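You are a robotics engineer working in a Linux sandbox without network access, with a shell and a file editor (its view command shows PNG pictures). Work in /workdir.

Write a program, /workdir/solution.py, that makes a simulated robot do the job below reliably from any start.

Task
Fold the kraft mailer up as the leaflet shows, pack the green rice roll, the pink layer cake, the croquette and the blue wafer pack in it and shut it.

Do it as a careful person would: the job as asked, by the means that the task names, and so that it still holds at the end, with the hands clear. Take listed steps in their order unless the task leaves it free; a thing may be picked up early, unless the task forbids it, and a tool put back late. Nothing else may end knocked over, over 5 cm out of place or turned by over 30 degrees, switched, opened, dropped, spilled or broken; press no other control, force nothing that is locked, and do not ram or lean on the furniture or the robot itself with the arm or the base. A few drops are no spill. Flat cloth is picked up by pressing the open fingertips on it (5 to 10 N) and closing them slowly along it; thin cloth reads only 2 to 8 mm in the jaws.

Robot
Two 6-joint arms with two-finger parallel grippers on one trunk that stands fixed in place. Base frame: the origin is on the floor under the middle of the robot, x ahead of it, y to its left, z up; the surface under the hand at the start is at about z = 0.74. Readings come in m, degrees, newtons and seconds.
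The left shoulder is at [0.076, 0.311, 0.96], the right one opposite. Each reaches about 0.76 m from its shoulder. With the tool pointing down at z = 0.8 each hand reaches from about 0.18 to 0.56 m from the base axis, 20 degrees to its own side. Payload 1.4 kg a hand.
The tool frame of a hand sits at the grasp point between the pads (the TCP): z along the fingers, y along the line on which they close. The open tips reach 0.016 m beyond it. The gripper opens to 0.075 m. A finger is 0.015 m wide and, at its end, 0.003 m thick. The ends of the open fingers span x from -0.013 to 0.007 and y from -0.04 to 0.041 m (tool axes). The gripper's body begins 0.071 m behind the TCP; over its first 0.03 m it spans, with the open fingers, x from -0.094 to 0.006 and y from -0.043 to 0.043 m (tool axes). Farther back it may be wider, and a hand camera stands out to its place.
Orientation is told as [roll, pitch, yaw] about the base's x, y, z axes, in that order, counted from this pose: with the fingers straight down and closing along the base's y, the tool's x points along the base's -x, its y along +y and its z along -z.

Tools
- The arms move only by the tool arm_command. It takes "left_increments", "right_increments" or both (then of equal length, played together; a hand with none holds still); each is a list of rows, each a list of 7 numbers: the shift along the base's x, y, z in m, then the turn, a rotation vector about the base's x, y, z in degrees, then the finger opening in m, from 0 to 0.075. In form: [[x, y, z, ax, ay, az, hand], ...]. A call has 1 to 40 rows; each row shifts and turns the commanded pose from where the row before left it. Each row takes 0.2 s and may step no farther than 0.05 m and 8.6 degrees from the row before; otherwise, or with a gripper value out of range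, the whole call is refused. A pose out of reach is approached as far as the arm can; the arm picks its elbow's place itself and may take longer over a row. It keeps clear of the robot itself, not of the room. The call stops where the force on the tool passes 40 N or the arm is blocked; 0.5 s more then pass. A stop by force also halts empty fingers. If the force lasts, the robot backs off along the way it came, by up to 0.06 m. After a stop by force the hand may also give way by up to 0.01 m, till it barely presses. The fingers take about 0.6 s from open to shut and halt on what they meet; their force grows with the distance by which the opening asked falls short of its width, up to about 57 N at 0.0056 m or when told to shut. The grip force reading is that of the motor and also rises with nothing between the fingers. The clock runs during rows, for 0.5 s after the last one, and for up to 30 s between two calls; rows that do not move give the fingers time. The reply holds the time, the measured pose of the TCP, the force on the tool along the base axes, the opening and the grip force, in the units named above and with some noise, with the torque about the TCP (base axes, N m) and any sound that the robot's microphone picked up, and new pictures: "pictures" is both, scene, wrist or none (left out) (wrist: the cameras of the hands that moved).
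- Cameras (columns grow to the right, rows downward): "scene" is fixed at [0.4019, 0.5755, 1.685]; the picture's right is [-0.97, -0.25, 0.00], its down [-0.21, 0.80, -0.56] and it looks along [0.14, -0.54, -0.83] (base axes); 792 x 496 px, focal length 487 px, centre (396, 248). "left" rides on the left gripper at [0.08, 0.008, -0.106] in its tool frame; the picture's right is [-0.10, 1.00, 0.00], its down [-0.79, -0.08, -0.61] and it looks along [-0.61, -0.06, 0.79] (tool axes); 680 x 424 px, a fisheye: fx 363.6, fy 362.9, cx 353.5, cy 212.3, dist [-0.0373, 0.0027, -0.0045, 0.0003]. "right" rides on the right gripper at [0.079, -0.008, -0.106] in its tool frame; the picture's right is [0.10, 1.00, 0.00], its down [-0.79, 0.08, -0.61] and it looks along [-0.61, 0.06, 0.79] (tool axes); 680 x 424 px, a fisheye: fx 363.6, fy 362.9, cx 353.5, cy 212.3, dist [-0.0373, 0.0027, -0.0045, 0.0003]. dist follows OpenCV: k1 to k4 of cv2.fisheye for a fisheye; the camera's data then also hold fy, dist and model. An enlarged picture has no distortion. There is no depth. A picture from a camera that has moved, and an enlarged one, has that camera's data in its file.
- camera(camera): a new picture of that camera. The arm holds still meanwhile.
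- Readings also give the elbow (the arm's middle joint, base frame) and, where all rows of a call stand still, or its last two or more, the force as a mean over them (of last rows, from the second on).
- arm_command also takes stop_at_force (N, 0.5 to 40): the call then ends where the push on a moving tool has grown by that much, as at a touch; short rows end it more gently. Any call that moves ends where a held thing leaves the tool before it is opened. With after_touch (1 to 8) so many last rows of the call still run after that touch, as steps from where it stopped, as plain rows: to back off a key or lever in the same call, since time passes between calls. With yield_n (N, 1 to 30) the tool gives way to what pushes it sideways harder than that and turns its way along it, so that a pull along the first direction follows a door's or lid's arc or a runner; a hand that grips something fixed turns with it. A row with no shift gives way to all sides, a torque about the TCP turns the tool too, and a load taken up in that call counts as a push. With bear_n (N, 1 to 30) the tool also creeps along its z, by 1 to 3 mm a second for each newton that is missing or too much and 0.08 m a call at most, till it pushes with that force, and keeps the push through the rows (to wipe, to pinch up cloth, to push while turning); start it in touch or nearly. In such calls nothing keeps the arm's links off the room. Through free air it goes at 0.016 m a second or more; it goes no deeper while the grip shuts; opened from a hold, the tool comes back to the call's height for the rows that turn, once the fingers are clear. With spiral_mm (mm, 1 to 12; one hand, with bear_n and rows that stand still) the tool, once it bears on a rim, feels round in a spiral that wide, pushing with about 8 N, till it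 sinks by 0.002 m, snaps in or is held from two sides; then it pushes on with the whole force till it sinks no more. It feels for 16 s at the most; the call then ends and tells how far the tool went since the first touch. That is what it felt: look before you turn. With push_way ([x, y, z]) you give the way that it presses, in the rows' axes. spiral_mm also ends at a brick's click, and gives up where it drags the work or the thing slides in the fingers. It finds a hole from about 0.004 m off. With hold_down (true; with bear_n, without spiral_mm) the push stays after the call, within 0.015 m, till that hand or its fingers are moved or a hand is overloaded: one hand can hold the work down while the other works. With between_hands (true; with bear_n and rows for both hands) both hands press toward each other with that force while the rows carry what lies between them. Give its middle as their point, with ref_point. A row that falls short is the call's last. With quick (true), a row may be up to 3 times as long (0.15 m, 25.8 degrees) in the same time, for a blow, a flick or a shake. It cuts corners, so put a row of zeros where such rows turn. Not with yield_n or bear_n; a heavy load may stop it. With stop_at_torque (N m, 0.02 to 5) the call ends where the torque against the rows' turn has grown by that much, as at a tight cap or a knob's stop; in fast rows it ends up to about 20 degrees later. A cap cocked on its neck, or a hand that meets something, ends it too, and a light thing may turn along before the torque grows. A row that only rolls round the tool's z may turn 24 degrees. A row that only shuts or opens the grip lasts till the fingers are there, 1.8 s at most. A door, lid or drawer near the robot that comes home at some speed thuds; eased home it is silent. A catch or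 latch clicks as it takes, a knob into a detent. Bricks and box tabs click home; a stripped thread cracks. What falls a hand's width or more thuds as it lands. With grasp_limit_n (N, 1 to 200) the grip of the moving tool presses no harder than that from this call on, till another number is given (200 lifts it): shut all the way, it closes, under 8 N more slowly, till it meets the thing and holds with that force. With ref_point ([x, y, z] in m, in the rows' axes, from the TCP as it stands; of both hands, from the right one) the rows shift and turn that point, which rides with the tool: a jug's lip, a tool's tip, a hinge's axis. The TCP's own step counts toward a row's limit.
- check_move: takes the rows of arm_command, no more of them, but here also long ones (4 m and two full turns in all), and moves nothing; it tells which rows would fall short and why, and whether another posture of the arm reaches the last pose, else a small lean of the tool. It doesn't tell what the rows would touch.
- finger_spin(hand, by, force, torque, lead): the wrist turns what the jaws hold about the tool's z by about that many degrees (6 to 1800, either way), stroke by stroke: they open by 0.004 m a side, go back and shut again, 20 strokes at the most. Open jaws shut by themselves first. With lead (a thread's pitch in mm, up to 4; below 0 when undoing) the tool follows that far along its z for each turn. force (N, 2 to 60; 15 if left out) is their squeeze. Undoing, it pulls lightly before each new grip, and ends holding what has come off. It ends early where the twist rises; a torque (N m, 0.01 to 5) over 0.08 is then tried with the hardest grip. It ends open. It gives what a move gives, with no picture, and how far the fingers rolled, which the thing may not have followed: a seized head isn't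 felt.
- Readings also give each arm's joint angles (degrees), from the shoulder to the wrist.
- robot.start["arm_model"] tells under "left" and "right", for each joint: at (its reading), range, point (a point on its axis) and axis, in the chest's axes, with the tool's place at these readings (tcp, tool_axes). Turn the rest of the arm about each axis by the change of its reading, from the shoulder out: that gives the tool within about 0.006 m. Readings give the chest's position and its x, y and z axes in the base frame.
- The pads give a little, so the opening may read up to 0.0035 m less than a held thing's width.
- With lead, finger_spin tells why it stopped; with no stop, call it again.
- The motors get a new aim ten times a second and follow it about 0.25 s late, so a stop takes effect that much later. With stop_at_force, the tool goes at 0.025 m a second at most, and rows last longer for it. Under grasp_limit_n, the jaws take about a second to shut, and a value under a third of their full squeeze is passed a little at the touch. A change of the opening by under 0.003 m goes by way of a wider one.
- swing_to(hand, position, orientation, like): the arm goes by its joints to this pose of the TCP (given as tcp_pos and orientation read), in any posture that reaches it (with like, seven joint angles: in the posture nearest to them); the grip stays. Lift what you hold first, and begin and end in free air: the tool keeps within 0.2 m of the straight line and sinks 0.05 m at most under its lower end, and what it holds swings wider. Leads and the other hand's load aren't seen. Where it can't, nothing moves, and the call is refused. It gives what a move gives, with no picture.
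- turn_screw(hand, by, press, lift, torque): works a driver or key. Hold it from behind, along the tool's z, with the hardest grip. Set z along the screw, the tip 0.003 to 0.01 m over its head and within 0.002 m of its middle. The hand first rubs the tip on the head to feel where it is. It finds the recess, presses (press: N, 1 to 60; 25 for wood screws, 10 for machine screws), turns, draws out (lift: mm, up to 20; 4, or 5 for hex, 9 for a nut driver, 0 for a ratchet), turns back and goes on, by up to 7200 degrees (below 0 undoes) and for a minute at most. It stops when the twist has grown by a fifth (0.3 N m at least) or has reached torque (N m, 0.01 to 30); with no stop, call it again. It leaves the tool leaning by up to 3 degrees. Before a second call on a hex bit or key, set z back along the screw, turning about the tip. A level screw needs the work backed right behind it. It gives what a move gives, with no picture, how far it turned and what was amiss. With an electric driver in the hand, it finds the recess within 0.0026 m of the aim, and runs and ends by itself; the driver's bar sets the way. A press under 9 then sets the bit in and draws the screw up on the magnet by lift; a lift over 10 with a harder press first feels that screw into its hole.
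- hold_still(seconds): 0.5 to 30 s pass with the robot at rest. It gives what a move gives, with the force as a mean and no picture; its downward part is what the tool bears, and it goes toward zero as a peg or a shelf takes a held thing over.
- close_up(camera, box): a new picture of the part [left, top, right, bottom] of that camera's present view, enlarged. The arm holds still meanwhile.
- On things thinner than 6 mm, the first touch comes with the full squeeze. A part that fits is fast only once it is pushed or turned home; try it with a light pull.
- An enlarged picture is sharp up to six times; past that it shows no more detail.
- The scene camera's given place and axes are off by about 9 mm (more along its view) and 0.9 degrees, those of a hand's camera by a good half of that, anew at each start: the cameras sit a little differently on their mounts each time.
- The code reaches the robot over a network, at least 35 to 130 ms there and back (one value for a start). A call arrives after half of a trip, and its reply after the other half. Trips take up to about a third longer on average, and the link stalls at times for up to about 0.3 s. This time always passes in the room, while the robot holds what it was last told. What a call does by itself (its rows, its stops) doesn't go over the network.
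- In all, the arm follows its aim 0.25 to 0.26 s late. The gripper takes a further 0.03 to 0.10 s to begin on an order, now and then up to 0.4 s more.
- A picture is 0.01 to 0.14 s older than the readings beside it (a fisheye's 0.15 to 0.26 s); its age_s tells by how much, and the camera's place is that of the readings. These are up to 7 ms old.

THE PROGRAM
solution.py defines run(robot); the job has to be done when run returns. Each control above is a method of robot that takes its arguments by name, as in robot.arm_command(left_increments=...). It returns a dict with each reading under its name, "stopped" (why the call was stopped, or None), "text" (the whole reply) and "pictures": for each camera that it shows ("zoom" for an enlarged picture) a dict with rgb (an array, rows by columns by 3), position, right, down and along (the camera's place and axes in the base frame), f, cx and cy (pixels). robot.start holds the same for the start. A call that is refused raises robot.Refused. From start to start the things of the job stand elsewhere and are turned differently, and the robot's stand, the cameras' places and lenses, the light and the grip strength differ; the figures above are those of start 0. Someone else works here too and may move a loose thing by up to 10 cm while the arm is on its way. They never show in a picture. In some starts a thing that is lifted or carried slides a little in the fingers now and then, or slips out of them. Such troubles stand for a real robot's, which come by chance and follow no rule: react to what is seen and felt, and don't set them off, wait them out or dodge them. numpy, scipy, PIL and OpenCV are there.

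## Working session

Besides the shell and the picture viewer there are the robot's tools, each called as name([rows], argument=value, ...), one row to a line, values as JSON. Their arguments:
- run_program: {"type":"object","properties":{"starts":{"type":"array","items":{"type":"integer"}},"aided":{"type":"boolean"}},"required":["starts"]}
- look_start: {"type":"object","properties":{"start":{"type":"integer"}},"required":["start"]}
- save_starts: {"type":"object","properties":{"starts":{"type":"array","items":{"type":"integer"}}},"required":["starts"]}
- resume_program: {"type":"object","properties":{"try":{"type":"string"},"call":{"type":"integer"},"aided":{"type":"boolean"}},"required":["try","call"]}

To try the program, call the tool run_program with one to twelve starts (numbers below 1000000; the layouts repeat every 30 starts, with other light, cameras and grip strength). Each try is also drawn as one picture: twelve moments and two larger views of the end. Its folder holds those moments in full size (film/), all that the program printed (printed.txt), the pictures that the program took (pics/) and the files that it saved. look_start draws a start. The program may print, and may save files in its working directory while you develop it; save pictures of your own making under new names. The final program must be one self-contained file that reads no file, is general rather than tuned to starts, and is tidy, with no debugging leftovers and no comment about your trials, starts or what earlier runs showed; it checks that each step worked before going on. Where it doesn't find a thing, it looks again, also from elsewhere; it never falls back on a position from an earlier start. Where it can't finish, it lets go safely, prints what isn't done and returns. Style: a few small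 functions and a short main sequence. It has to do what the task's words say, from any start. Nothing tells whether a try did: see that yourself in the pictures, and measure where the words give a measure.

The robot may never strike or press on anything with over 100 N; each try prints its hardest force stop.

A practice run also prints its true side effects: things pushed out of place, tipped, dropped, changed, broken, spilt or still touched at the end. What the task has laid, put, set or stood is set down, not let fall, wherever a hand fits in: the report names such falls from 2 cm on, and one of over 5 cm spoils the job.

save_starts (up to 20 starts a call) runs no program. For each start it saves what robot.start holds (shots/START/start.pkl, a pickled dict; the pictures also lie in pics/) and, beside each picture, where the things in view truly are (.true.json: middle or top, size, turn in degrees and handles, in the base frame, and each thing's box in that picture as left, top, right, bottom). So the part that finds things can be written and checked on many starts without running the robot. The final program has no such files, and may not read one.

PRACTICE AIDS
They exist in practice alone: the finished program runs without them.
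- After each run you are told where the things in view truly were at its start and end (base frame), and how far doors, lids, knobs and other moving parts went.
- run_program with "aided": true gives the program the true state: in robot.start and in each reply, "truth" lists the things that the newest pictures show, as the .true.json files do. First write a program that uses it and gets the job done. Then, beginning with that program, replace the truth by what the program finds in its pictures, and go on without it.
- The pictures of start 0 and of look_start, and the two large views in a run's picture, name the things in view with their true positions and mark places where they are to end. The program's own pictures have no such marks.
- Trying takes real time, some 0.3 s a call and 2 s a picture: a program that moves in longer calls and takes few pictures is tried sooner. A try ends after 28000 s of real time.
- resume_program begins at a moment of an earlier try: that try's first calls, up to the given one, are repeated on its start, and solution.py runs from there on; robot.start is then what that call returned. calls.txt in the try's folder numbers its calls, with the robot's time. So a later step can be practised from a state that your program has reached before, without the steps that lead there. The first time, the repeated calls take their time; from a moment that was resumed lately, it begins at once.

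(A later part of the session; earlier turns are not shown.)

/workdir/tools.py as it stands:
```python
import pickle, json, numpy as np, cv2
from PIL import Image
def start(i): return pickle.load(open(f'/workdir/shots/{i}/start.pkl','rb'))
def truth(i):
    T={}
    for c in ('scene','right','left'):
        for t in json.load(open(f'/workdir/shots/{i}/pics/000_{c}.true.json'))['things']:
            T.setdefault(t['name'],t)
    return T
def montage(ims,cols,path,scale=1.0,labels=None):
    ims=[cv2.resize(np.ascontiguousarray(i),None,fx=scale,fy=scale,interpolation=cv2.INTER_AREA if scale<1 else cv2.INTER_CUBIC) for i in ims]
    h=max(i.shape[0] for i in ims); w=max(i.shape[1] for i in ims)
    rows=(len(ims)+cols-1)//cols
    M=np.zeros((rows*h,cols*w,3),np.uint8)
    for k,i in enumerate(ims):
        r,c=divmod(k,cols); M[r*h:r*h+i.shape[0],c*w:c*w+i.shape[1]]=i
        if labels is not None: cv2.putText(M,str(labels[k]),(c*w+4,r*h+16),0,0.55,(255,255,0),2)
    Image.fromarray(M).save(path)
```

```bash
cd /workdir; cat > kin.py <<'E'
import numpy as np
from scipy.spatial.transform import Rotation as Rot
DOWN=np.diag([-1.,1.,-1.])
def rv(v): return Rot.from_rotvec(np.asarray(v,float)).as_matrix()
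def rvd(v): return Rot.from_rotvec(np.radians(v)).as_matrix()
def logR(R): return Rot.from_matrix(R).as_rotvec()
def rpy2R(o): return Rot.from_euler('xyz',o,degrees=True).as_matrix()@DOWN
def R2rpy(R): return Rot.from_matrix(R@DOWN).as_euler('xyz',degrees=True)
def axrot(a,t):
    c,s=np.cos(t),np.sin(t); x,y,z=a; C=1-c
    return np.array([[c+x*x*C,x*y*C-z*s,x*z*C+y*s],[y*x*C+z*s,c+y*y*C,y*z*C-x*s],[z*x*C-y*s,z*y*C+x*s,c+z*z*C]])
class Chain:
    def __init__(s,m,chest):
        k=[0,1,3,4,5,6]
        s.at=np.radians(m['at'])[k]; s.rng=np.radians(m['range'])[k]
        s.pt=np.array(m['point'])[k]+chest; s.ax=np.array(m['axis'])[k]; s.ax/=np.linalg.norm(s.ax,axis=1)[:,None]
        s.tcp=np.array(m['tcp'])+chest; U,_,V=np.linalg.svd(np.array(m['tool_axes']).T); s.R=U@V
    def fk(s,q):
        R=np.eye(3); t=np.zeros(3); P=[];A=[]
        for i in range(6):
            P.append(R@s.pt[i]+t); A.append(R@s.ax[i])
            r=axrot(s.ax[i],q[i]-s.at[i]); t=R@(s.pt[i]-r@s.pt[i])+t; R=R@r
        return R@s.tcp+t,R@s.R,np.array(P),np.array(A)
    def ik(s,p,R,q=None,n=60):
        q=s.at.copy() if q is None else q.copy()
        for _ in range(n):
            p0,R0,P,A=s.fk(q)
            e=np.r_[p-p0,0.2*logR(R@R0.T)]
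            if np.linalg.norm(e)<1e-5: break
            J=np.vstack([np.cross(A,p0-P).T,0.2*A.T])
            d=np.linalg.solve(J.T@J+1e-4*np.eye(6),J.T@e)
            d*=min(1,0.4/np.abs(d).max()); q=np.clip(q+d,s.rng[:,0],s.rng[:,1])
        return q,np.linalg.norm(e)
E
python3 -c "
from tools import *; from kin import *
np.set_printoptions(precision=4,suppress=True,linewidth=200)
for i in (0,3,8):
  s=start(i)
  for h in ('left','right'):
    c=Chain(s['arm_model'][h],np.array(s['chest position']))
    q=np.radians([0,0,90,90,90,0])
    p,R,P,A=c.fk(q); print(h,p,R2rpy(R)); 
    if i==0: print(P);print(A)
s=start(0)
c=Chain(s['arm_model']['left'],np.array(s['chest position']))
for r in (0.15,0.2,0.25,0.3,0.35,0.4,0.45,0.5,0.55,0.6,0.65,0.7):
  print(r,end=': ')
  for z in (0.756,0.82,0.9):
    ok=[]
    for pitch in range(-90,91,5):
        q,e=c.ik(np.array([0.06+r,0.3,z]),rpy2R([0,pitch,0]))
        if e<1e-3: ok.append(pitch)
    print((min(ok),max(ok)) if ok else None,end=' ')
  print()
"
```

```text
left [0.2809 0.3001 1.0438] [ 0.0038  0.0002 -0.0018]
[[0.0599 0.3001 0.9192]
 [0.08   0.3001 0.9601]
 [0.0799 0.3001 1.2241]
 [0.3249 0.3001 1.2841]
 [0.3644 0.3001 1.21  ]
 [0.3249 0.3    1.1748]]
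[[ 0.      0.     -1.    ]
 [ 0.0001  1.      0.    ]
 [ 0.0001  1.     -0.    ]
 [ 0.0001  1.     -0.    ]
 [ 1.     -0.     -0.    ]
 [-0.     -0.0001  1.    ]]
right [ 0.2809 -0.2999  1.0438] [ 0.0035 -0.0099  0.0018]
[[ 0.0599 -0.2999  0.9192]
 [ 0.08   -0.2999  0.9601]
 [ 0.0799 -0.2998  1.2241]
 [ 0.3249 -0.2999  1.2841]
 [ 0.3644 -0.2999  1.2101]
 [ 0.3249 -0.2999  1.1748]]
[[ 0.      0.      1.    ]
 [ 0.0001  1.      0.    ]
 [ 0.0001  1.     -0.    ]
 [ 0.0001  1.      0.    ]
 [-1.      0.0001 -0.0001]
 [ 0.0002  0.0001 -1.    ]]
left [0.2809 0.2999 1.0437] [-0.002   0.0092 -0.0094]
right [ 0.2809 -0.3001  1.0438] [-0.0006 -0.0084  0.0035]
left [0.281  0.3002 1.0438] [ 0.0033 -0.0048 -0.0065]
right [ 0.2809 -0.2998  1.0438] [-0.0025  0.0053  0.0035]
0.15: (-20, 75) (-35, 70) (-50, 50) 
0.2: (-30, 60) (-40, 55) (-60, 40) 
0.25: (-45, 50) (-50, 45) (-65, 30) 
0.3: (-55, 40) (-60, 35) (-70, 25) 
0.35: (-60, 30) (-70, 25) (-80, 15) 
0.4: (-65, 20) (-75, 15) (-85, 5) 
0.45: (-70, 10) (-75, 5) (-85, 0) 
0.5: (-75, -5) (-80, -5) (-90, -10) 
0.55: (-85, -15) (-90, -20) (-90, -25) 
0.6: (-90, -30) (-90, -30) (-90, -35) 
0.65: (-90, -40) (-90, -40) (-90, -45) 
0.7: (-90, -55) (-90, -55) (-90, -60) 
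```

```bash
cd /workdir; cat > lib.py <<'E'
import numpy as np, cv2
from scipy.spatial.transform import Rotation as Rot
from kin import *
np.set_printoptions(precision=4,suppress=True,linewidth=200)
H=('left','right')
class Bot:
    def __init__(s,robot):
        s.r=robot; s.last=robot.start; s.p={}; s.R={}; s.F={}; s.cp={}; s.cR={}; s.w={}; s.truth={}; s.n=0
        s.read(robot.start)
        for h in H: s.cp[h]=s.p[h].copy(); s.cR[h]=s.R[h].copy(); s.w[h]=min(0.075,max(0,robot.start[h+'_gripper_width']))
    def read(s,r):
        s.last=r
        for h in H:
            if h+'_tcp_pos' in r:
                s.p[h]=np.array(r[h+'_tcp_pos']); s.R[h]=rpy2R(r[h+'_orientation']); s.F[h]=np.array(r[h+'_wrist_force'])
        for t in r.get('truth') or []: s.truth[t['name'].replace('kraft mailer ','')]=t
        return r
    def move(s,left=None,right=None,v=0.03,a=7.0,hold=0,**kw):
        """each: list of (p,R,w) waypoints (None keeps); waypoint lists are played together"""
        W={h:x for h,x in (('left',left),('right',right)) if x is not None}
        rows={h:[] for h in W}
        for k in range(max(len(x) for x in W.values())):
            seg={}; n=1
            for h,x in W.items():
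                p,R,w=x[min(k,len(x)-1)]
                p=s.cp[h] if p is None else np.asarray(p,float); R=s.cR[h] if R is None else R; w=s.w[h] if w is None else w
                d=p-s.cp[h]; t=np.degrees(logR(R@s.cR[h].T))
                n=max(n,int(np.ceil(np.linalg.norm(d)/v-1e-6)),int(np.ceil(np.linalg.norm(t)/a-1e-6)))
                seg[h]=(d,t,s.w[h],w); s.cp[h]=p; s.cR[h]=R; s.w[h]=w
            for h,(d,t,w0,w) in seg.items():
                rows[h]+=[[*(d/n),*(t/n),w0+(w-w0)*(i+1)/n] for i in range(n)]
        for h in W: rows[h]+=[[0]*6+[s.w[h]]]*hold
        N=len(next(iter(rows.values())))
        for i in range(0,N,40):
            k=dict(kw)
            if i+40<N: k['pictures']='none'
            k.setdefault('pictures','none')
            r=s.read(s.r.arm_command(**{h+'_increments':[[float(z) for z in y] for y in x[i:i+40]] for h,x in rows.items()},**k)); s.n+=1
            if r['stopped']: print('STOP',r['stopped']); break
        return r
    def show(s,tag,hs=H):
        for h in hs: print(s.n,tag,h[0],'p',s.p[h],'err mm',np.round(1000*(s.p[h]-s.cp[h]),1),'rot',np.round(np.degrees(logR(s.R[h]@s.cR[h].T)),1),'F',s.F[h],'w',s.last.get(h+'_gripper_width'))
    def cam(s,c):
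        s.n+=1; return s.read(s.r.camera(camera=c))['pictures'][c]
    def zoom(s,c,box):
        s.n+=1; return s.read(s.r.close_up(camera=c,box=[int(b) for b in box]))['pictures']['zoom']
def project(c,P):
    P=np.atleast_2d(P)-c['position']; x,y,z=P@c['right'],P@c['down'],P@c['along']
    if c.get('model')=='fisheye':
        r=np.hypot(x,y)+1e-12; t=np.arctan2(r,z); k=c['dist']; d=t*(1+k[0]*t**2+k[1]*t**4+k[2]*t**6+k[3]*t**8)
        return np.c_[c['cx']+c['f']*d*x/r,c['cy']+c['fy']*d*y/r]
    return np.c_[c['cx']+c['f']*x/z,c['cy']+c['f']*y/z]
def zoom_at(b,c,P,half):
    u,v=project(c,P)[0]; hh=half*496/792
    u=np.clip(u,half,792-half); v=np.clip(v,hh,496-hh)
    return b.zoom('scene',[u-half,v-hh,u+half,v+hh])
E
cat > solution.py <<'E'
import sys,time,os
sys.path.insert(0,'/workdir')
from lib import *
def run(robot):
    print(os.getcwd())
    b=Bot(robot); sc=robot.start['pictures']['scene']
    t=time.time()
    r=b.move(left=[([0.3,0.42,0.95],rpy2R([0,0,0]),0.075)],right=[([0.33,-0.3,0.95],rpy2R([0,0,0]),0.075)]); b.show('a'); print(r['text']); print(time.time()-t)
    zoom_at(b,sc,[0.43,0.11,0.74],170)
    for yaw,w in ((-25,0.075),(65,0.075),(65,0.0),(-25,0.0),(-115,0.03)):
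        r=b.move(right=[([0.36,0.02,0.88],rpy2R([0,0,yaw+25+40]),w)],hold=4); b.show('b',['right'])
        zoom_at(b,sc,[0.36,0.02,0.93],110)
        b.cam('right')
        print(time.time()-t)
E
```

```text
(no output)
```

run_program(starts=[15])

```text
start 15: the program ran to its end; ended at 21 s after 17 calls; force stops 0; side effects: none; picture: runs/004_start15/film.png
truly, at the start (base frame, m): kraft mailer middle [0.432, 0.083, 0.741], turned -72.0 degrees; green rice roll middle [0.443, 0.393, 0.754], turned -84.0 degrees; kraft mailer inside top [0.436, 0.085, 0.742], turned -72.0 degrees; pink layer cake middle [0.523, 0.396, 0.754], turned -93.0 degrees; croquette middle [0.41, -0.343, 0.754], turned 159.0 degrees; blue wafer pack middle [0.385, -0.419, 0.753], turned 168.0 degrees; kraft mailer left outer wall middle [0.394, 0.2, 0.741], turned to -0.0 degrees (shut 90.0, open 0.0); kraft mailer left front ear middle [0.313, 0.166, 0.741], turned to -0.0 degrees (shut 90.0, open 0.0); kraft mailer left wall top middle [0.384, 0.232, 0.741], turned to 0.0 degrees (shut 90.0, open 0.0); kraft mailer left inner wall middle [0.374, 0.263, 0.741], turned to 0.0 degrees (shut 90.0, open 0.0); kraft mailer right front ear middle [0.384, -0.053, 0.741], turned to -0.0 degrees (shut 90.0, open 0.0); kraft mailer front wall middle [0.348, 0.056, 0.741], turned to 0.0 degrees (shut 90.0, open 0.0); kraft mailer left back ear middle [0.48, 0.22, 0.741], turned to 0.0 degrees (shut 90.0, open 0.0); kraft mailer back wall middle [0.517, 0.111, 0.741], turned to -0.0 degrees (shut 90.0, open 0.0); kraft mailer right wall top middle [0.48, -0.065, 0.741], turned to 0.0 degrees (shut 90.0, open 0.0); kraft mailer right inner wall middle [0.49,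 -0.096, 0.741], turned to 0.0 degrees (shut 90.0, open 0.0)
truly, at the end (base frame, m): kraft mailer middle [0.432, 0.083, 0.741], turned -72.0 degrees; green rice roll middle [0.443, 0.393, 0.754], turned -84.0 degrees; kraft mailer inside top [0.436, 0.085, 0.742], turned -72.0 degrees; pink layer cake middle [0.523, 0.396, 0.754], turned -93.0 degrees; croquette middle [0.41, -0.343, 0.754], turned 159.0 degrees; blue wafer pack middle [0.385, -0.419, 0.753], turned 168.0 degrees; kraft mailer front wall middle [0.348, 0.056, 0.741], turned to 0.0 degrees (shut 90.0, open 0.0); kraft mailer right front ear middle [0.384, -0.053, 0.741], turned to -0.0 degrees (shut 90.0, open 0.0); kraft mailer right outer wall middle [0.47, -0.033, 0.741], turned to -0.0 degrees (shut 90.0, open 0.0); kraft mailer right wall top middle [0.48, -0.065, 0.741], turned to 0.0 degrees (shut 90.0, open 0.0); kraft mailer left front ear middle [0.313, 0.166, 0.741], turned to -0.0 degrees (shut 90.0, open 0.0); kraft mailer right inner wall middle [0.49, -0.096, 0.741], turned to 0.0 degrees (shut 90.0, open 0.0); kraft mailer back wall middle [0.517, 0.111, 0.741], turned to -0.0 degrees (shut 90.0, open 0.0); kraft mailer left outer wall middle [0.394, 0.2, 0.741], turned to -0.0 degrees (shut 90.0, open 0.0); kraft mailer right back ear middle [0.551, 0.001, 0.741], turned to 0.0 degrees (shut 90.0, open 0.0); kraft mailer left wall top middle [0.384, 0.232, 0.741], turned to 0.0 degrees (shut 90.0, open 0.0)
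truly, parts that move: kraft mailer left outer wall turns from 90 (shut) to 0 (open) degrees: -0 at the start, -0 to -0 on the way, -0 at the end; kraft mailer left front ear turns from 90 (shut) to 0 (open) degrees: -0 at the start, -0 to -0 on the way, -0 at the end; kraft mailer left wall top turns from 90 (shut) to 0 (open) degrees: 0 at the start, 0 to 0 on the way, 0 at the end; kraft mailer left inner wall turns from 90 (shut) to 0 (open) degrees: 0 at the start, 0 to 0 on the way, 0 at the end; kraft mailer right front ear turns from 90 (shut) to 0 (open) degrees: -0 at the start, -0 to -0 on the way, -0 at the end; kraft mailer front wall turns from 90 (shut) to 0 (open) degrees: 0 at the start, 0 to 0 on the way, 0 at the end; kraft mailer left back ear turns from 90 (shut) to 0 (open) degrees: 0 at the start, 0 to 0 on the way, 0 at the end; kraft mailer back wall turns from 90 (shut) to 0 (open) degrees: -0 at the start, -0 to -0 on the way, -0 at the end
/workdir/runs/004_start15
1 a l p [0.2977 0.4208 0.9499] err mm [-2.3  0.8 -0.1] rot [ 0.5  0.1 -0. ] F [-3.  -1.5 -1.7] w 0.0749
1 a r p [ 0.3283 -0.3001  0.9499] err mm [-1.7 -0.1 -0.1] rot [-0.3  0.1  0. ] F [-5.7  1.3 -2.4] w 0.0752
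clock: 2.4
left_tcp_pos: [0.2977, 0.4208, 0.9499]
left_orientation: [0.5, 0.1, 0.0]
left_wrist_force: [-3.0, -1.5, -1.7]
left_wrist_torque: [0.01, 0.02, 0.07]
left_gripper_width: 0.0749
left_grip_force: 0.0
left_joint angles: [-22.9, 7.8, 0.0, 103.2, 68.9, 90.5, -22.9]
left_elbow: [0.1103, 0.3203, 1.2234]
right_tcp_pos: [0.3283, -0.3001, 0.9499]
right_orientation: [-0.3, 0.1, 0.0]
right_wrist_force: [-5.7, 1.3, -2.4]
right_wrist_torque: [-0.06, 0.01, -0.06]
right_gripper_width: 0.0752
right_grip_force: 0.2
right_joint angles: [0.2, 9.2, 0.0, 101.6, 69.3, 90.3, 0.1]
right_elbow: [0.1228, -0.2978, 1.2243]
left joints allow a turn about the tool's z of: [90.0, -150.0]
right joints allow a turn about the tool's z of: [120.0, -120.0]
chest position: [0.0, 0.0001, 0.9599]
chest axes: [[1.0, 0.0, 0.0], [0.0, 1.0, 0.0], [0.0, 0.0, 1.0]]
2.13395094871521
3 b r p [0.3601 0.0186 0.8805] err mm [ 0.1 -1.4  0.5] rot [ 0.3 -0.1 -0.4] F [-3.9 -3.7 -1. ] w 0.0752
7.8561506271362305
6 b r p [0.3606 0.0185 0.8772] err mm [ 0.6 -1.5 -2.8] rot [-0.3  0.2 -0.5] F [ 2.5  2.5 -0.2] w 0.0752
13.551007509231567
9 b r p [0.3602 0.0191 0.8769] err mm [ 0.2 -0.9 -3.1] rot [-0.2  0.2 -0.2] F [ 0.7  1.3 -0.6] w 0.0
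17.044052839279175
12 b r p [0.36   0.0204 0.8804] err mm [0.  0.4 0.4] rot [ 0.2 -0.1  0.5] F [-2.1 -3.  -0.1] w 0.0
21.68149733543396
15 b r p [0.3585 0.0202 0.8772] err mm [-1.5  0.2 -2.8] rot [-0.1  0.2  0.4] F [ 1.5  2.7 -0.5] w 0.0297
29.000701189041138
```

```bash
cd /workdir; cat > mont.py <<'E'
#!/usr/bin/env python3
import sys,glob,os
from tools import *
# usage: mont.py run(or 'last') pattern cols scale [from to]
run=sys.argv[1]
if run=='last': run=sorted(glob.glob('/workdir/runs/*'))[-1]
elif not os.path.isdir(run): run=sorted(glob.glob(f'/workdir/runs/{int(run):03d}_*'))[-1]
fs=sorted(sum([glob.glob(f'{run}/pics/*{p}*.png') if not p.startswith('@') else glob.glob(f'{run}/{p[1:]}*.png') for p in sys.argv[2].split(',')],[]))
if len(sys.argv)>5: fs=fs[int(sys.argv[5]):int(sys.argv[6])]
print(run,[os.path.basename(f)[:-4] for f in fs])
montage([np.array(Image.open(f).convert('RGB')) for f in fs],int(sys.argv[3]),'/workdir/tmp/v.png',float(sys.argv[4]),[os.path.basename(f)[:-4] for f in fs])
E
python3 mont.py last zoom 2 1
```

```text
/workdir/runs/004_start15 ['002_zoom', '005_zoom', '008_zoom', '012_zoom', '015_zoom', '019_zoom']
```

View /workdir/tmp/v.png

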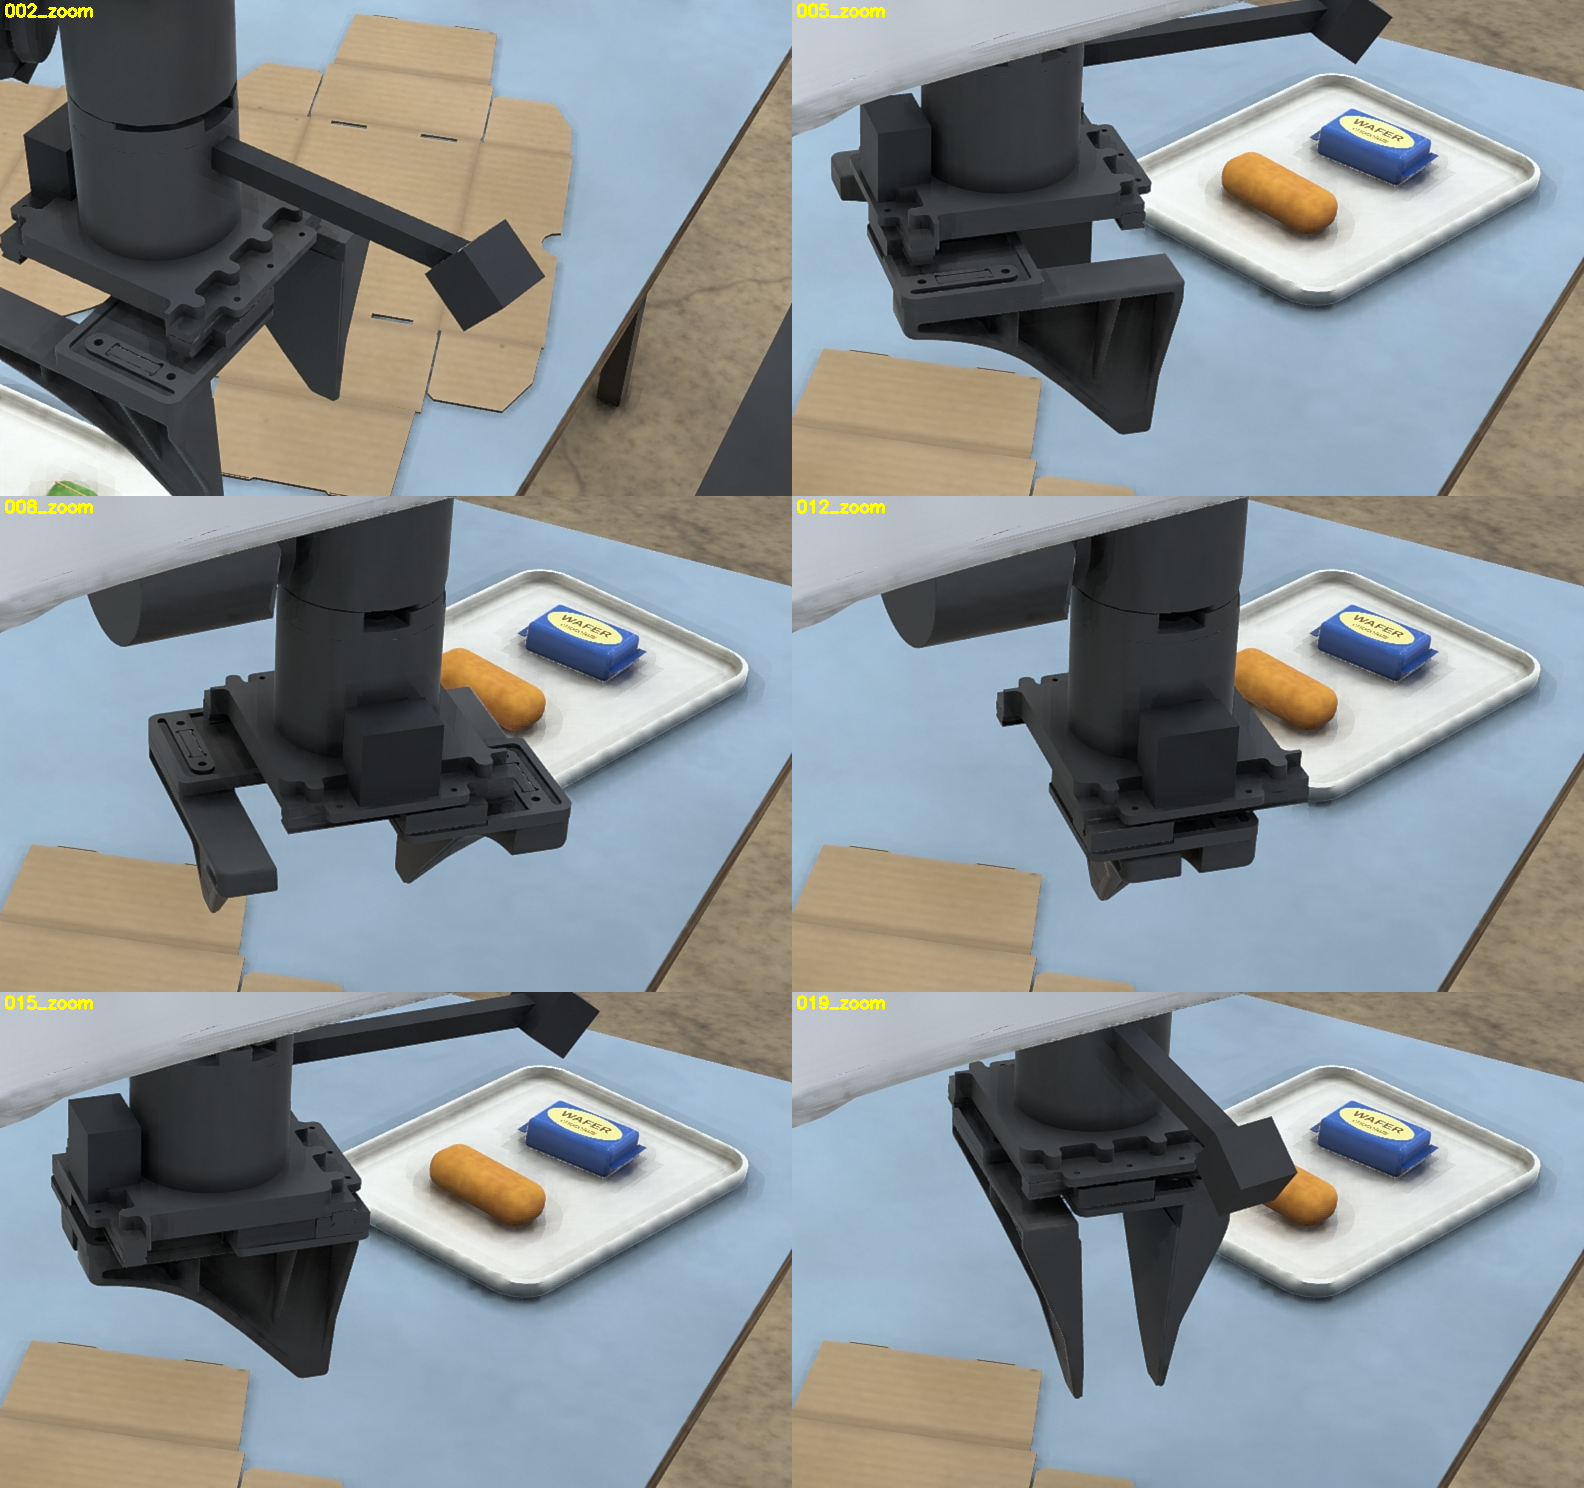

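```bash
cd /workdir; cat >> lib.py <<'E'
def Rz(d): return rvd([0,0,d])
class Box:
    def __init__(s,x,y,yaw,z=0.74): s.o=np.array([x,y,z]); s.yaw=yaw; s.R=Rz(yaw)
    def P(s,u,v,z): return s.o+s.R@np.array([u,v,z])/1000
    def loc(s,p): return 1000*s.R.T@(p-s.o)
    def T(s,yaw,tilt=(0,0,0)):
        """tool down, camera on the side `yaw` (box frame azimuth), then tilted by rotvec in box frame"""
        return s.R@rvd(tilt)@Rz(yaw-180)@DOWN
def tbox(b):
    t=b.truth['kraft mailer']; return Box(*t['centre'][:2],t['yaw'])
def tip(p,R,y=0.0,x=0.0): return np.asarray(p)-R@np.array([x,y,0.016])
def ang(b):
    seen={t['name'].replace('kraft mailer ',''):t for t in b.last.get('truth') or []}
    m=seen.get('kraft mailer',{})
    print('   ',m.get('centre'),m.get('yaw'),m.get('tilt'),{''.join(w[0] for w in n.split()):t['now'] for n,t in seen.items() if 'now' in t and abs(t['now'])>0.5})
E
cat > solution.py <<'E'
import sys,time,os
sys.path.insert(0,'/workdir')
from lib import *
def run(robot):
    b=Bot(robot); sc=robot.start['pictures']['scene']; B=tbox(b)
    RL=B.T(180,(0,25,0)) ; RL=B.T(180,(0,-25,0)); RR=B.T(0,(10,0,0))
    print(R2rpy(RL),R2rpy(RR))
    RR=B.T(-10+10,(10,0,0))
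    b.move(left=[(tip(B.P(-70,20,60),RL),RL,0.0)],right=[(tip(B.P(30,-135,60),RR),RR,0.0)]); b.show('a')
    b.move(left=[(tip(B.P(-70,20,10),RL),RL,0.0)],right=[(tip(B.P(30,-135,10),RR),RR,0.0)]); b.show('a')
    for z in (5,2,-1,-4,-7,-10):
        b.move(left=[(tip(B.P(-70,20,z),RL),RL,0.0)],right=[(tip(B.P(30,-135,z),RR),RR,0.0)]); b.show('z%d'%z)
    b.cam('left'); b.cam('right'); b.cam('scene'); ang(b)
E
```

```text
(no output)
```

run_program(starts=[15], aided=true)

```text
start 15: the program ran to its end; ended at 10 s after 11 calls; force stops 0; side effects: order box is still touched; picture: runs/005_start15/film.png
truly, at the start (base frame, m): kraft mailer middle [0.432, 0.083, 0.741], turned -72.0 degrees; green rice roll middle [0.443, 0.393, 0.754], turned -84.0 degrees; kraft mailer inside top [0.436, 0.085, 0.742], turned -72.0 degrees; pink layer cake middle [0.523, 0.396, 0.754], turned -93.0 degrees; croquette middle [0.41, -0.343, 0.754], turned 159.0 degrees; blue wafer pack middle [0.385, -0.419, 0.753], turned 168.0 degrees; kraft mailer left outer wall middle [0.394, 0.2, 0.741], turned to -0.0 degrees (shut 90.0, open 0.0); kraft mailer left front ear middle [0.313, 0.166, 0.741], turned to -0.0 degrees (shut 90.0, open 0.0); kraft mailer left wall top middle [0.384, 0.232, 0.741], turned to 0.0 degrees (shut 90.0, open 0.0); kraft mailer left inner wall middle [0.374, 0.263, 0.741], turned to 0.0 degrees (shut 90.0, open 0.0); kraft mailer right front ear middle [0.384, -0.053, 0.741], turned to -0.0 degrees (shut 90.0, open 0.0); kraft mailer front wall middle [0.348, 0.056, 0.741], turned to 0.0 degrees (shut 90.0, open 0.0); kraft mailer left back ear middle [0.48, 0.22, 0.741], turned to 0.0 degrees (shut 90.0, open 0.0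); kraft mailer back wall middle [0.517, 0.111, 0.741], turned to -0.0 degrees (shut 90.0, open 0.0); kraft mailer right wall top middle [0.48, -0.065, 0.741], turned to 0.0 degrees (shut 90.0, open 0.0); kraft mailer right inner wall middle [0.49, -0.096, 0.741], turned to 0.0 degrees (shut 90.0, open 0.0)
truly, at the end (base frame, m): kraft mailer middle [0.432, 0.083, 0.741], turned -72.0 degrees; green rice roll middle [0.443, 0.393, 0.754], turned -84.0 degrees; kraft mailer inside top [0.436, 0.085, 0.742], turned -72.0 degrees; pink layer cake middle [0.523, 0.396, 0.754], turned -93.0 degrees; croquette middle [0.41, -0.343, 0.754], turned 159.0 degrees; kraft mailer left outer wall middle [0.394, 0.2, 0.741], turned to 0.0 degrees (shut 90.0, open 0.0); kraft mailer front wall middle [0.348, 0.056, 0.741], turned to 0.0 degrees (shut 90.0, open 0.0); kraft mailer left back ear middle [0.48, 0.22, 0.741], turned to 0.0 degrees (shut 90.0, open 0.0); kraft mailer left wall top middle [0.384, 0.232, 0.741], turned to -0.0 degrees (shut 90.0, open 0.0); kraft mailer right front ear middle [0.384, -0.053, 0.741], turned to -0.0 degrees (shut 90.0, open 0.0); kraft mailer back wall middle [0.517, 0.111, 0.741], turned to 0.0 degrees (shut 90.0, open 0.0); kraft mailer left inner wall middle [0.374, 0.263, 0.741], turned to -0.0 degrees (shut 90.0, open 0.0); kraft mailer left front ear middle [0.313, 0.166, 0.741], turned to 0.0 degrees (shut 90.0, open 0.0); kraft mailer right outer wall middle [0.47, -0.034, 0.741], turned to -0.0 degrees (shut 90.0, open 0.0); kraft mailer left lid wing middle [0.569, 0.24, 0.741], turned to 0.0 degrees (shut 90.0, open 0.0); kraft mailer lid middle [0.6, 0.138, 0.741], turned to -0.0 degrees (shut 90.0, open 0.0)
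truly, parts that move: kraft mailer left outer wall turns from 90 (shut) to 0 (open) degrees: -0 at the start, -0 to -0 on the way, 0 at the end; kraft mailer left front ear turns from 90 (shut) to 0 (open) degrees: -0 at the start, -0 to -0 on the way, 0 at the end; kraft mailer left wall top turns from 90 (shut) to 0 (open) degrees: 0 at the start, 0 to 0 on the way, -0 at the end; kraft mailer left inner wall turns from 90 (shut) to 0 (open) degrees: 0 at the start, 0 to 0 on the way, -0 at the end; kraft mailer right front ear turns from 90 (shut) to 0 (open) degrees: -0 at the start, -0 to -0 on the way, -0 at the end; kraft mailer front wall turns from 90 (shut) to 0 (open) degrees: 0 at the start, 0 to 0 on the way, 0 at the end; kraft mailer left back ear turns from 90 (shut) to 0 (open) degrees: 0 at the start, 0 to 0 on the way, 0 at the end; kraft mailer back wall turns from 90 (shut) to 0 (open) degrees: -0 at the start, -0 to -0 on the way, 0 at the end
[ -0. -25. -72.] [-10.   0. 108.]
1 a l p [0.4267 0.161  0.8179] err mm [-0.6 -1.2  3.4] rot [ 0.1 -0.3  0. ] F [-0.1 -0.4  2.1] w 0.0
1 a r p [0.3115 0.0117 0.8197] err mm [ 1.3 -0.2  3.9] rot [ 0.4 -0.2 -0.6] F [ 3.8  3.2 -0.7] w 0.0001
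2 a l p [0.4286 0.1606 0.7687] err mm [ 1.3 -1.6  4.2] rot [ 0.  -0.4  0.1] F [-1.  -1.1  1.6] w 0.0
2 a r p [0.3104 0.0138 0.7693] err mm [0.2 1.9 3.5] rot [ 0.4 -0.3 -0.1] F [1.6 3.  0.6] w 0.0001
3 z5 l p [0.4274 0.1612 0.7625] err mm [ 0.1 -1.   3. ] rot [ 0.1 -0.1  0. ] F [ 0.4 -0.7  0.3] w 0.0
3 z5 r p [0.3094 0.0125 0.763 ] err mm [-0.8  0.6  2.2] rot [ 0.2 -0.2 -0. ] F [-2.8 -5.   2.3] w 0.0001
4 z2 l p [0.4277 0.1611 0.7614] err mm [ 0.4 -1.1  4.9] rot [ 0.1 -0.2  0.1] F [-1.2 -0.6  3.1] w 0.0
4 z2 r p [0.3108 0.0115 0.7629] err mm [ 0.6 -0.4  5.1] rot [ 0.2 -0.2 -0.2] F [-3.6 -5.3  4.1] w 0.0001
5 z-1 l p [0.4276 0.1601 0.7614] err mm [ 0.3 -2.1  7.9] rot [ 0.1 -0.2 -0. ] F [ 1.7 -0.6  3.6] w 0.0
5 z-1 r p [0.3104 0.0118 0.7629] err mm [ 0.2 -0.1  8.1] rot [ 0.2 -0.2 -0.1] F [-1.4 -2.1  5.3] w 0.0001
6 z-4 l p [0.4276 0.1607 0.7608] err mm [ 0.3 -1.5 10.3] rot [ 0.1 -0.2  0.1] F [-0.7  1.2  5.5] w 0.0
6 z-4 r p [0.3099 0.0121 0.7623] err mm [-0.3  0.2 10.5] rot [ 0.1 -0.3 -0.1] F [-2.1 -2.3  5.7] w 0.0001
7 z-7 l p [0.4277 0.1607 0.7604] err mm [ 0.4 -1.5 12.9] rot [ 0.1 -0.2  0.1] F [-2.5  0.8  7.6] w 0.0
7 z-7 r p [0.3106 0.0114 0.7623] err mm [ 0.4 -0.5 13.5] rot [ 0.1 -0.3 -0.2] F [-4.5 -5.5  6.8] w 0.0001
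8 z-10 l p [0.428  0.1608 0.7604] err mm [ 0.7 -1.4 15.9] rot [ 0.1 -0.2  0.1] F [-2.4  0.5  9.6] w 0.0
8 z-10 r p [0.3103 0.0116 0.7622] err mm [ 0.1 -0.3 16.4] rot [-0.  -0.3 -0.1] F [-2.1 -3.2  8.9] w 0.0001
    [0.432, 0.083, 0.741] -72.0 0 {}
```

```bash
cd /workdir; python3 mont.py last left,right,scene 3 0.8 3 6
```

```text
/workdir/runs/005_start15 ['010_left', '011_right', '012_scene']
```

View /workdir/tmp/v.png

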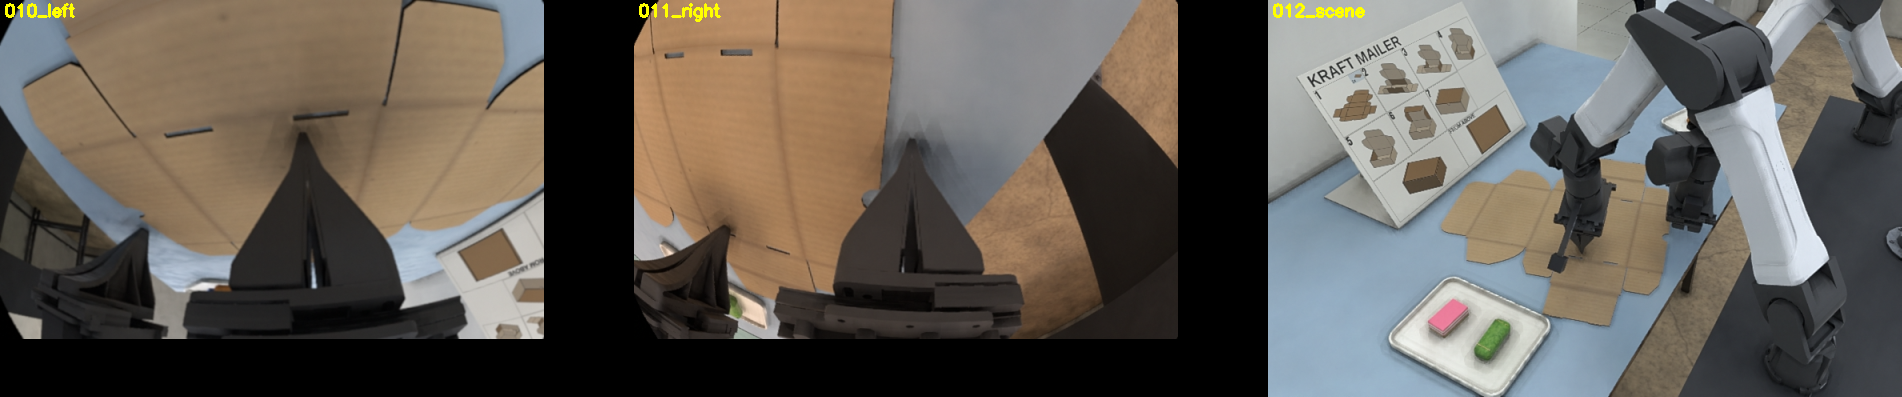

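```bash
cd /workdir; df -h . | tail -1; cat runs/005_start15/calls.txt | head -20; python3 - <<'E'
s=open('lib.py').read()
s=s.replace("""    def __init__(s,robot):
""","""    def save(s):
        import pickle,os
        os.makedirs('state',exist_ok=True); pickle.dump((s.cp,s.cR,s.w,s.n,s.truth,s.x),open(f'state/{s.n}.pkl','wb'))
    def load(s,t,n):
        import pickle,glob
        s.cp,s.cR,s.w,s.n,s.truth,s.x=pickle.load(open(glob.glob(f'/workdir/runs/{t:03d}_*/state/{n}.pkl')[0],'rb'))
    def __init__(s,robot):
        s.x={}
""")
s=s.replace("s.n+=1\n            if r['stopped']","s.n+=1; s.save()\n            if r['stopped']")
s=s.replace("s.n+=1; return s.read(s.r.camera","s.n+=1; s.save(); return s.read(s.r.camera").replace("s.n+=1; return s.read(s.r.close_up","s.n+=1; s.save(); return s.read(s.r.close_up")
open('lib.py','w').write(s)
E
cat > solution.py <<'E'
import sys,time,os
sys.path.insert(0,'/workdir')
from lib import *
def run(robot):
    b=Bot(robot); B=Box(0.432,0.083,-72)
    print(list(robot.start.keys()), robot.start['pictures'].keys())
    RL=B.T(180,(0,-25,0)); RR=B.T(0,(10,0,0))
    b.cp={'left':tip(B.P(-70,20,-10),RL),'right':tip(B.P(30,-135,-10),RR)}; b.cR={'left':RL,'right':RR}; b.n=8
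    def R(v,z,**k):
        b.move(right=[(tip(B.P(30,v,z),RR),RR,0.0)],**k); print(b.n,v,z,np.round(B.loc(b.p['right']+0.016*b.R['right'][:,2]),1),np.round(B.R.T@b.F['right'],1))
    R(-135,2); R(-125,2); R(-120,2); R(-115,2,pictures='wrist'); ang(b)
    R(-115,10,v_=0) if 0 else None
    R(-114,12,pictures='wrist'); ang(b)
    R(-112,20,pictures='wrist'); ang(b)
    R(-100,30,pictures='wrist'); ang(b)
    R(-85,35,pictures='wrist'); ang(b)
    R(-60,40,pictures='wrist'); ang(b)
    R(-125,40,pictures='wrist'); ang(b)
E
```

```text
/dev/vda        252G  1.5G   80G   2% /
1 3.8 s arm_command
2 4.8 s arm_command
3 5.6 s arm_command
4 6.4 s arm_command
5 7.2 s arm_command
6 8.0 s arm_command
7 8.8 s arm_command
8 9.6 s arm_command
9 9.7 s camera
10 9.8 s camera
11 9.9 s camera
```

resume_program(try="005_start15", call=8, aided=true)

```text
start 15: the program ran to its end; ended at 18 s after 10 calls; force stops 0; side effects: order box is still touched; picture: runs/006_start15/film.png
truly, at the start (base frame, m): kraft mailer middle [0.432, 0.083, 0.741], turned -72.0 degrees; green rice roll middle [0.443, 0.393, 0.754], turned -84.0 degrees; kraft mailer inside top [0.436, 0.085, 0.742], turned -72.0 degrees; pink layer cake middle [0.523, 0.396, 0.754], turned -93.0 degrees; croquette middle [0.41, -0.343, 0.754], turned 159.0 degrees; blue wafer pack middle [0.385, -0.419, 0.753], turned 168.0 degrees; kraft mailer left outer wall middle [0.394, 0.2, 0.741], turned to -0.0 degrees (shut 90.0, open 0.0); kraft mailer left front ear middle [0.313, 0.166, 0.741], turned to -0.0 degrees (shut 90.0, open 0.0); kraft mailer left wall top middle [0.384, 0.232, 0.741], turned to 0.0 degrees (shut 90.0, open 0.0); kraft mailer left inner wall middle [0.374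, 0.263, 0.741], turned to 0.0 degrees (shut 90.0, open 0.0); kraft mailer right front ear middle [0.384, -0.053, 0.741], turned to -0.0 degrees (shut 90.0, open 0.0); kraft mailer front wall middle [0.348, 0.056, 0.741], turned to 0.0 degrees (shut 90.0, open 0.0); kraft mailer left back ear middle [0.48, 0.22, 0.741], turned to 0.0 degrees (shut 90.0, open 0.0); kraft mailer back wall middle [0.517, 0.111, 0.741], turned to -0.0 degrees (shut 90.0, open 0.0); kraft mailer right wall top middle [0.48, -0.065, 0.741], turned to 0.0 degrees (shut 90.0, open 0.0); kraft mailer right inner wall middle [0.49, -0.096, 0.741], turned to 0.0 degrees (shut 90.0, open 0.0)
truly, at the end (base frame, m): kraft mailer middle [0.432, 0.083, 0.741], turned -72.0 degrees; green rice roll middle [0.443, 0.393, 0.754], turned -84.0 degrees; kraft mailer inside top [0.436, 0.085, 0.742], turned -72.0 degrees; pink layer cake middle [0.523, 0.396, 0.754], turned -93.0 degrees; croquette middle [0.41, -0.343, 0.754], turned 159.0 degrees; blue wafer pack middle [0.385, -0.419, 0.753], turned 168.0 degrees; kraft mailer left outer wall middle [0.394, 0.2, 0.741], turned to 0.0 degrees (shut 90.0, open 0.0); kraft mailer front wall middle [0.348, 0.056, 0.741], turned to 0.0 degrees (shut 90.0, open 0.0); kraft mailer left back ear middle [0.48, 0.22, 0.741], turned to 0.0 degrees (shut 90.0, open 0.0); kraft mailer left wall top middle [0.384, 0.232, 0.741], turned to -0.0 degrees (shut 90.0, open 0.0); kraft mailer right front ear middle [0.384, -0.053, 0.741], turned to -0.0 degrees (shut 90.0, open 0.0); kraft mailer back wall middle [0.517, 0.111, 0.741], turned to 0.0 degrees (shut 90.0, open 0.0); kraft mailer left inner wall middle [0.374, 0.263, 0.741], turned to -0.0 degrees (shut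 90.0, open 0.0); kraft mailer left front ear middle [0.313, 0.166, 0.741], turned to 0.0 degrees (shut 90.0, open 0.0); kraft mailer right outer wall middle [0.47, -0.034, 0.741], turned to -0.0 degrees (shut 90.0, open 0.0); kraft mailer left lid wing middle [0.569, 0.24, 0.741], turned to 0.0 degrees (shut 90.0, open 0.0)
truly, parts that move: kraft mailer left outer wall turns from 90 (shut) to 0 (open) degrees: -0 at the start, -0 to -0 on the way, 0 at the end; kraft mailer left front ear turns from 90 (shut) to 0 (open) degrees: -0 at the start, -0 to -0 on the way, 0 at the end; kraft mailer left wall top turns from 90 (shut) to 0 (open) degrees: 0 at the start, 0 to 0 on the way, -0 at the end; kraft mailer left inner wall turns from 90 (shut) to 0 (open) degrees: 0 at the start, 0 to 0 on the way, -0 at the end; kraft mailer right front ear turns from 90 (shut) to 0 (open) degrees: -0 at the start, -0 to -0 on the way, -0 at the end; kraft mailer front wall turns from 90 (shut) to 0 (open) degrees: 0 at the start, 0 to 0 on the way, 0 at the end; kraft mailer left back ear turns from 90 (shut) to 0 (open) degrees: 0 at the start, 0 to 0 on the way, 0 at the end; kraft mailer back wall turns from 90 (shut) to 0 (open) degrees: -0 at the start, -0 to -0 on the way, 0 at the end
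['stopped', 'text', 'clock', 'left_tcp_pos', 'left_orientation', 'left_wrist_force', 'left_wrist_torque', 'left_gripper_width', 'left_grip_force', 'left_joint angles', 'left_elbow', 'right_tcp_pos', 'right_orientation', 'right_wrist_force', 'right_wrist_torque', 'right_gripper_width', 'right_grip_force', 'right_joint angles', 'right_elbow', "left joints allow a turn about the tool's z of", "right joints allow a turn about the tool's z of", 'chest position', 'chest axes', 'truth', 'pictures', 'arm_model'] dict_keys([])
9 -135 2 [  30.  -134.8    7.7] [-0.5 -1.3  1.3]
10 -125 2 [  31.2 -133.7    6.8] [ 2.9 -5.1  4.2]
11 -120 2 [  31.6 -133.5    6.7] [ 1.8 -4.9  4.6]
12 -115 2 [  31.9 -132.3    6.4] [ 2.3 -6.5  4.3]
    [0.432, 0.083, 0.741] -72.0 0 {}
13 -114 12 [  32.6 -121.7    9.5] [ 2.8 -4.2  1.6]
    [0.432, 0.083, 0.741] -72.0 0 {}
14 -112 20 [  30.3 -116.1   14.8] [-0.1 -0.1 -0.7]
    [0.432, 0.083, 0.741] -72.0 0 {}
15 -100 30 [  28.1 -102.7   28.4] [ 1.2 -2.7  0.4]
    [0.432, 0.083, 0.741] -72.0 0 {}
16 -85 35 [ 28.8 -86.1  35.9] [ 3.5 -6.3  0.9]
    [0.432, 0.083, 0.741] -72.0 0 {}
17 -60 40 [ 28.6 -66.4  41. ] [ 4.5 -7.6  0.4]
    [0.432, 0.083, 0.741] -72.0 0 {}
18 -125 40 [  31.7 -130.5   36.4] [-2.6  3.2  0. ]
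    [0.432, 0.083, 0.741] -72.0 0 {}
```

```bash
cd /workdir; cat runs/006_start15/calls.txt | head -3; cat > solution.py <<'E'
import sys,time,os
sys.path.insert(0,'/workdir')
from lib import *
def run(robot):
    b=Bot(robot); B=Box(0.432,0.083,-72)
    RL=B.T(180,(0,-25,0)); RR=B.T(0,(10,0,0))
    b.cp={'left':tip(B.P(-70,20,-10),RL),'right':tip(B.P(30,-135,-10),RR)}; b.cR={'left':RL,'right':RR}; b.n=8
    def R(v,z,vv=0.03,**k):
        b.move(right=[(tip(B.P(30,v,z),RR),RR,0.0)],v=vv,**k); print(b.n,v,z,np.round(B.loc(b.p['right']+0.016*b.R['right'][:,2]),1),np.round(B.R.T@b.F['right'],1))
    R(-135,3); R(-115,3); R(-105,3); R(-100,3); R(-95,3,pictures='wrist'); ang(b)
    R(-95,8); R(-95,12,pictures='wrist'); ang(b)
    R(-95,20,pictures='wrist'); ang(b)
    R(-90,30,pictures='wrist'); ang(b)
    R(-80,35,pictures='wrist'); ang(b)
    R(-60,40,pictures='wrist'); ang(b)
    R(-125,40,pictures='wrist'); ang(b)
    R(-125,40); R(-125,40,hold=5);R(-125,40,hold=10)
E
```

```text
1 3.8 s arm_command
2 4.8 s arm_command
3 5.6 s arm_command
```

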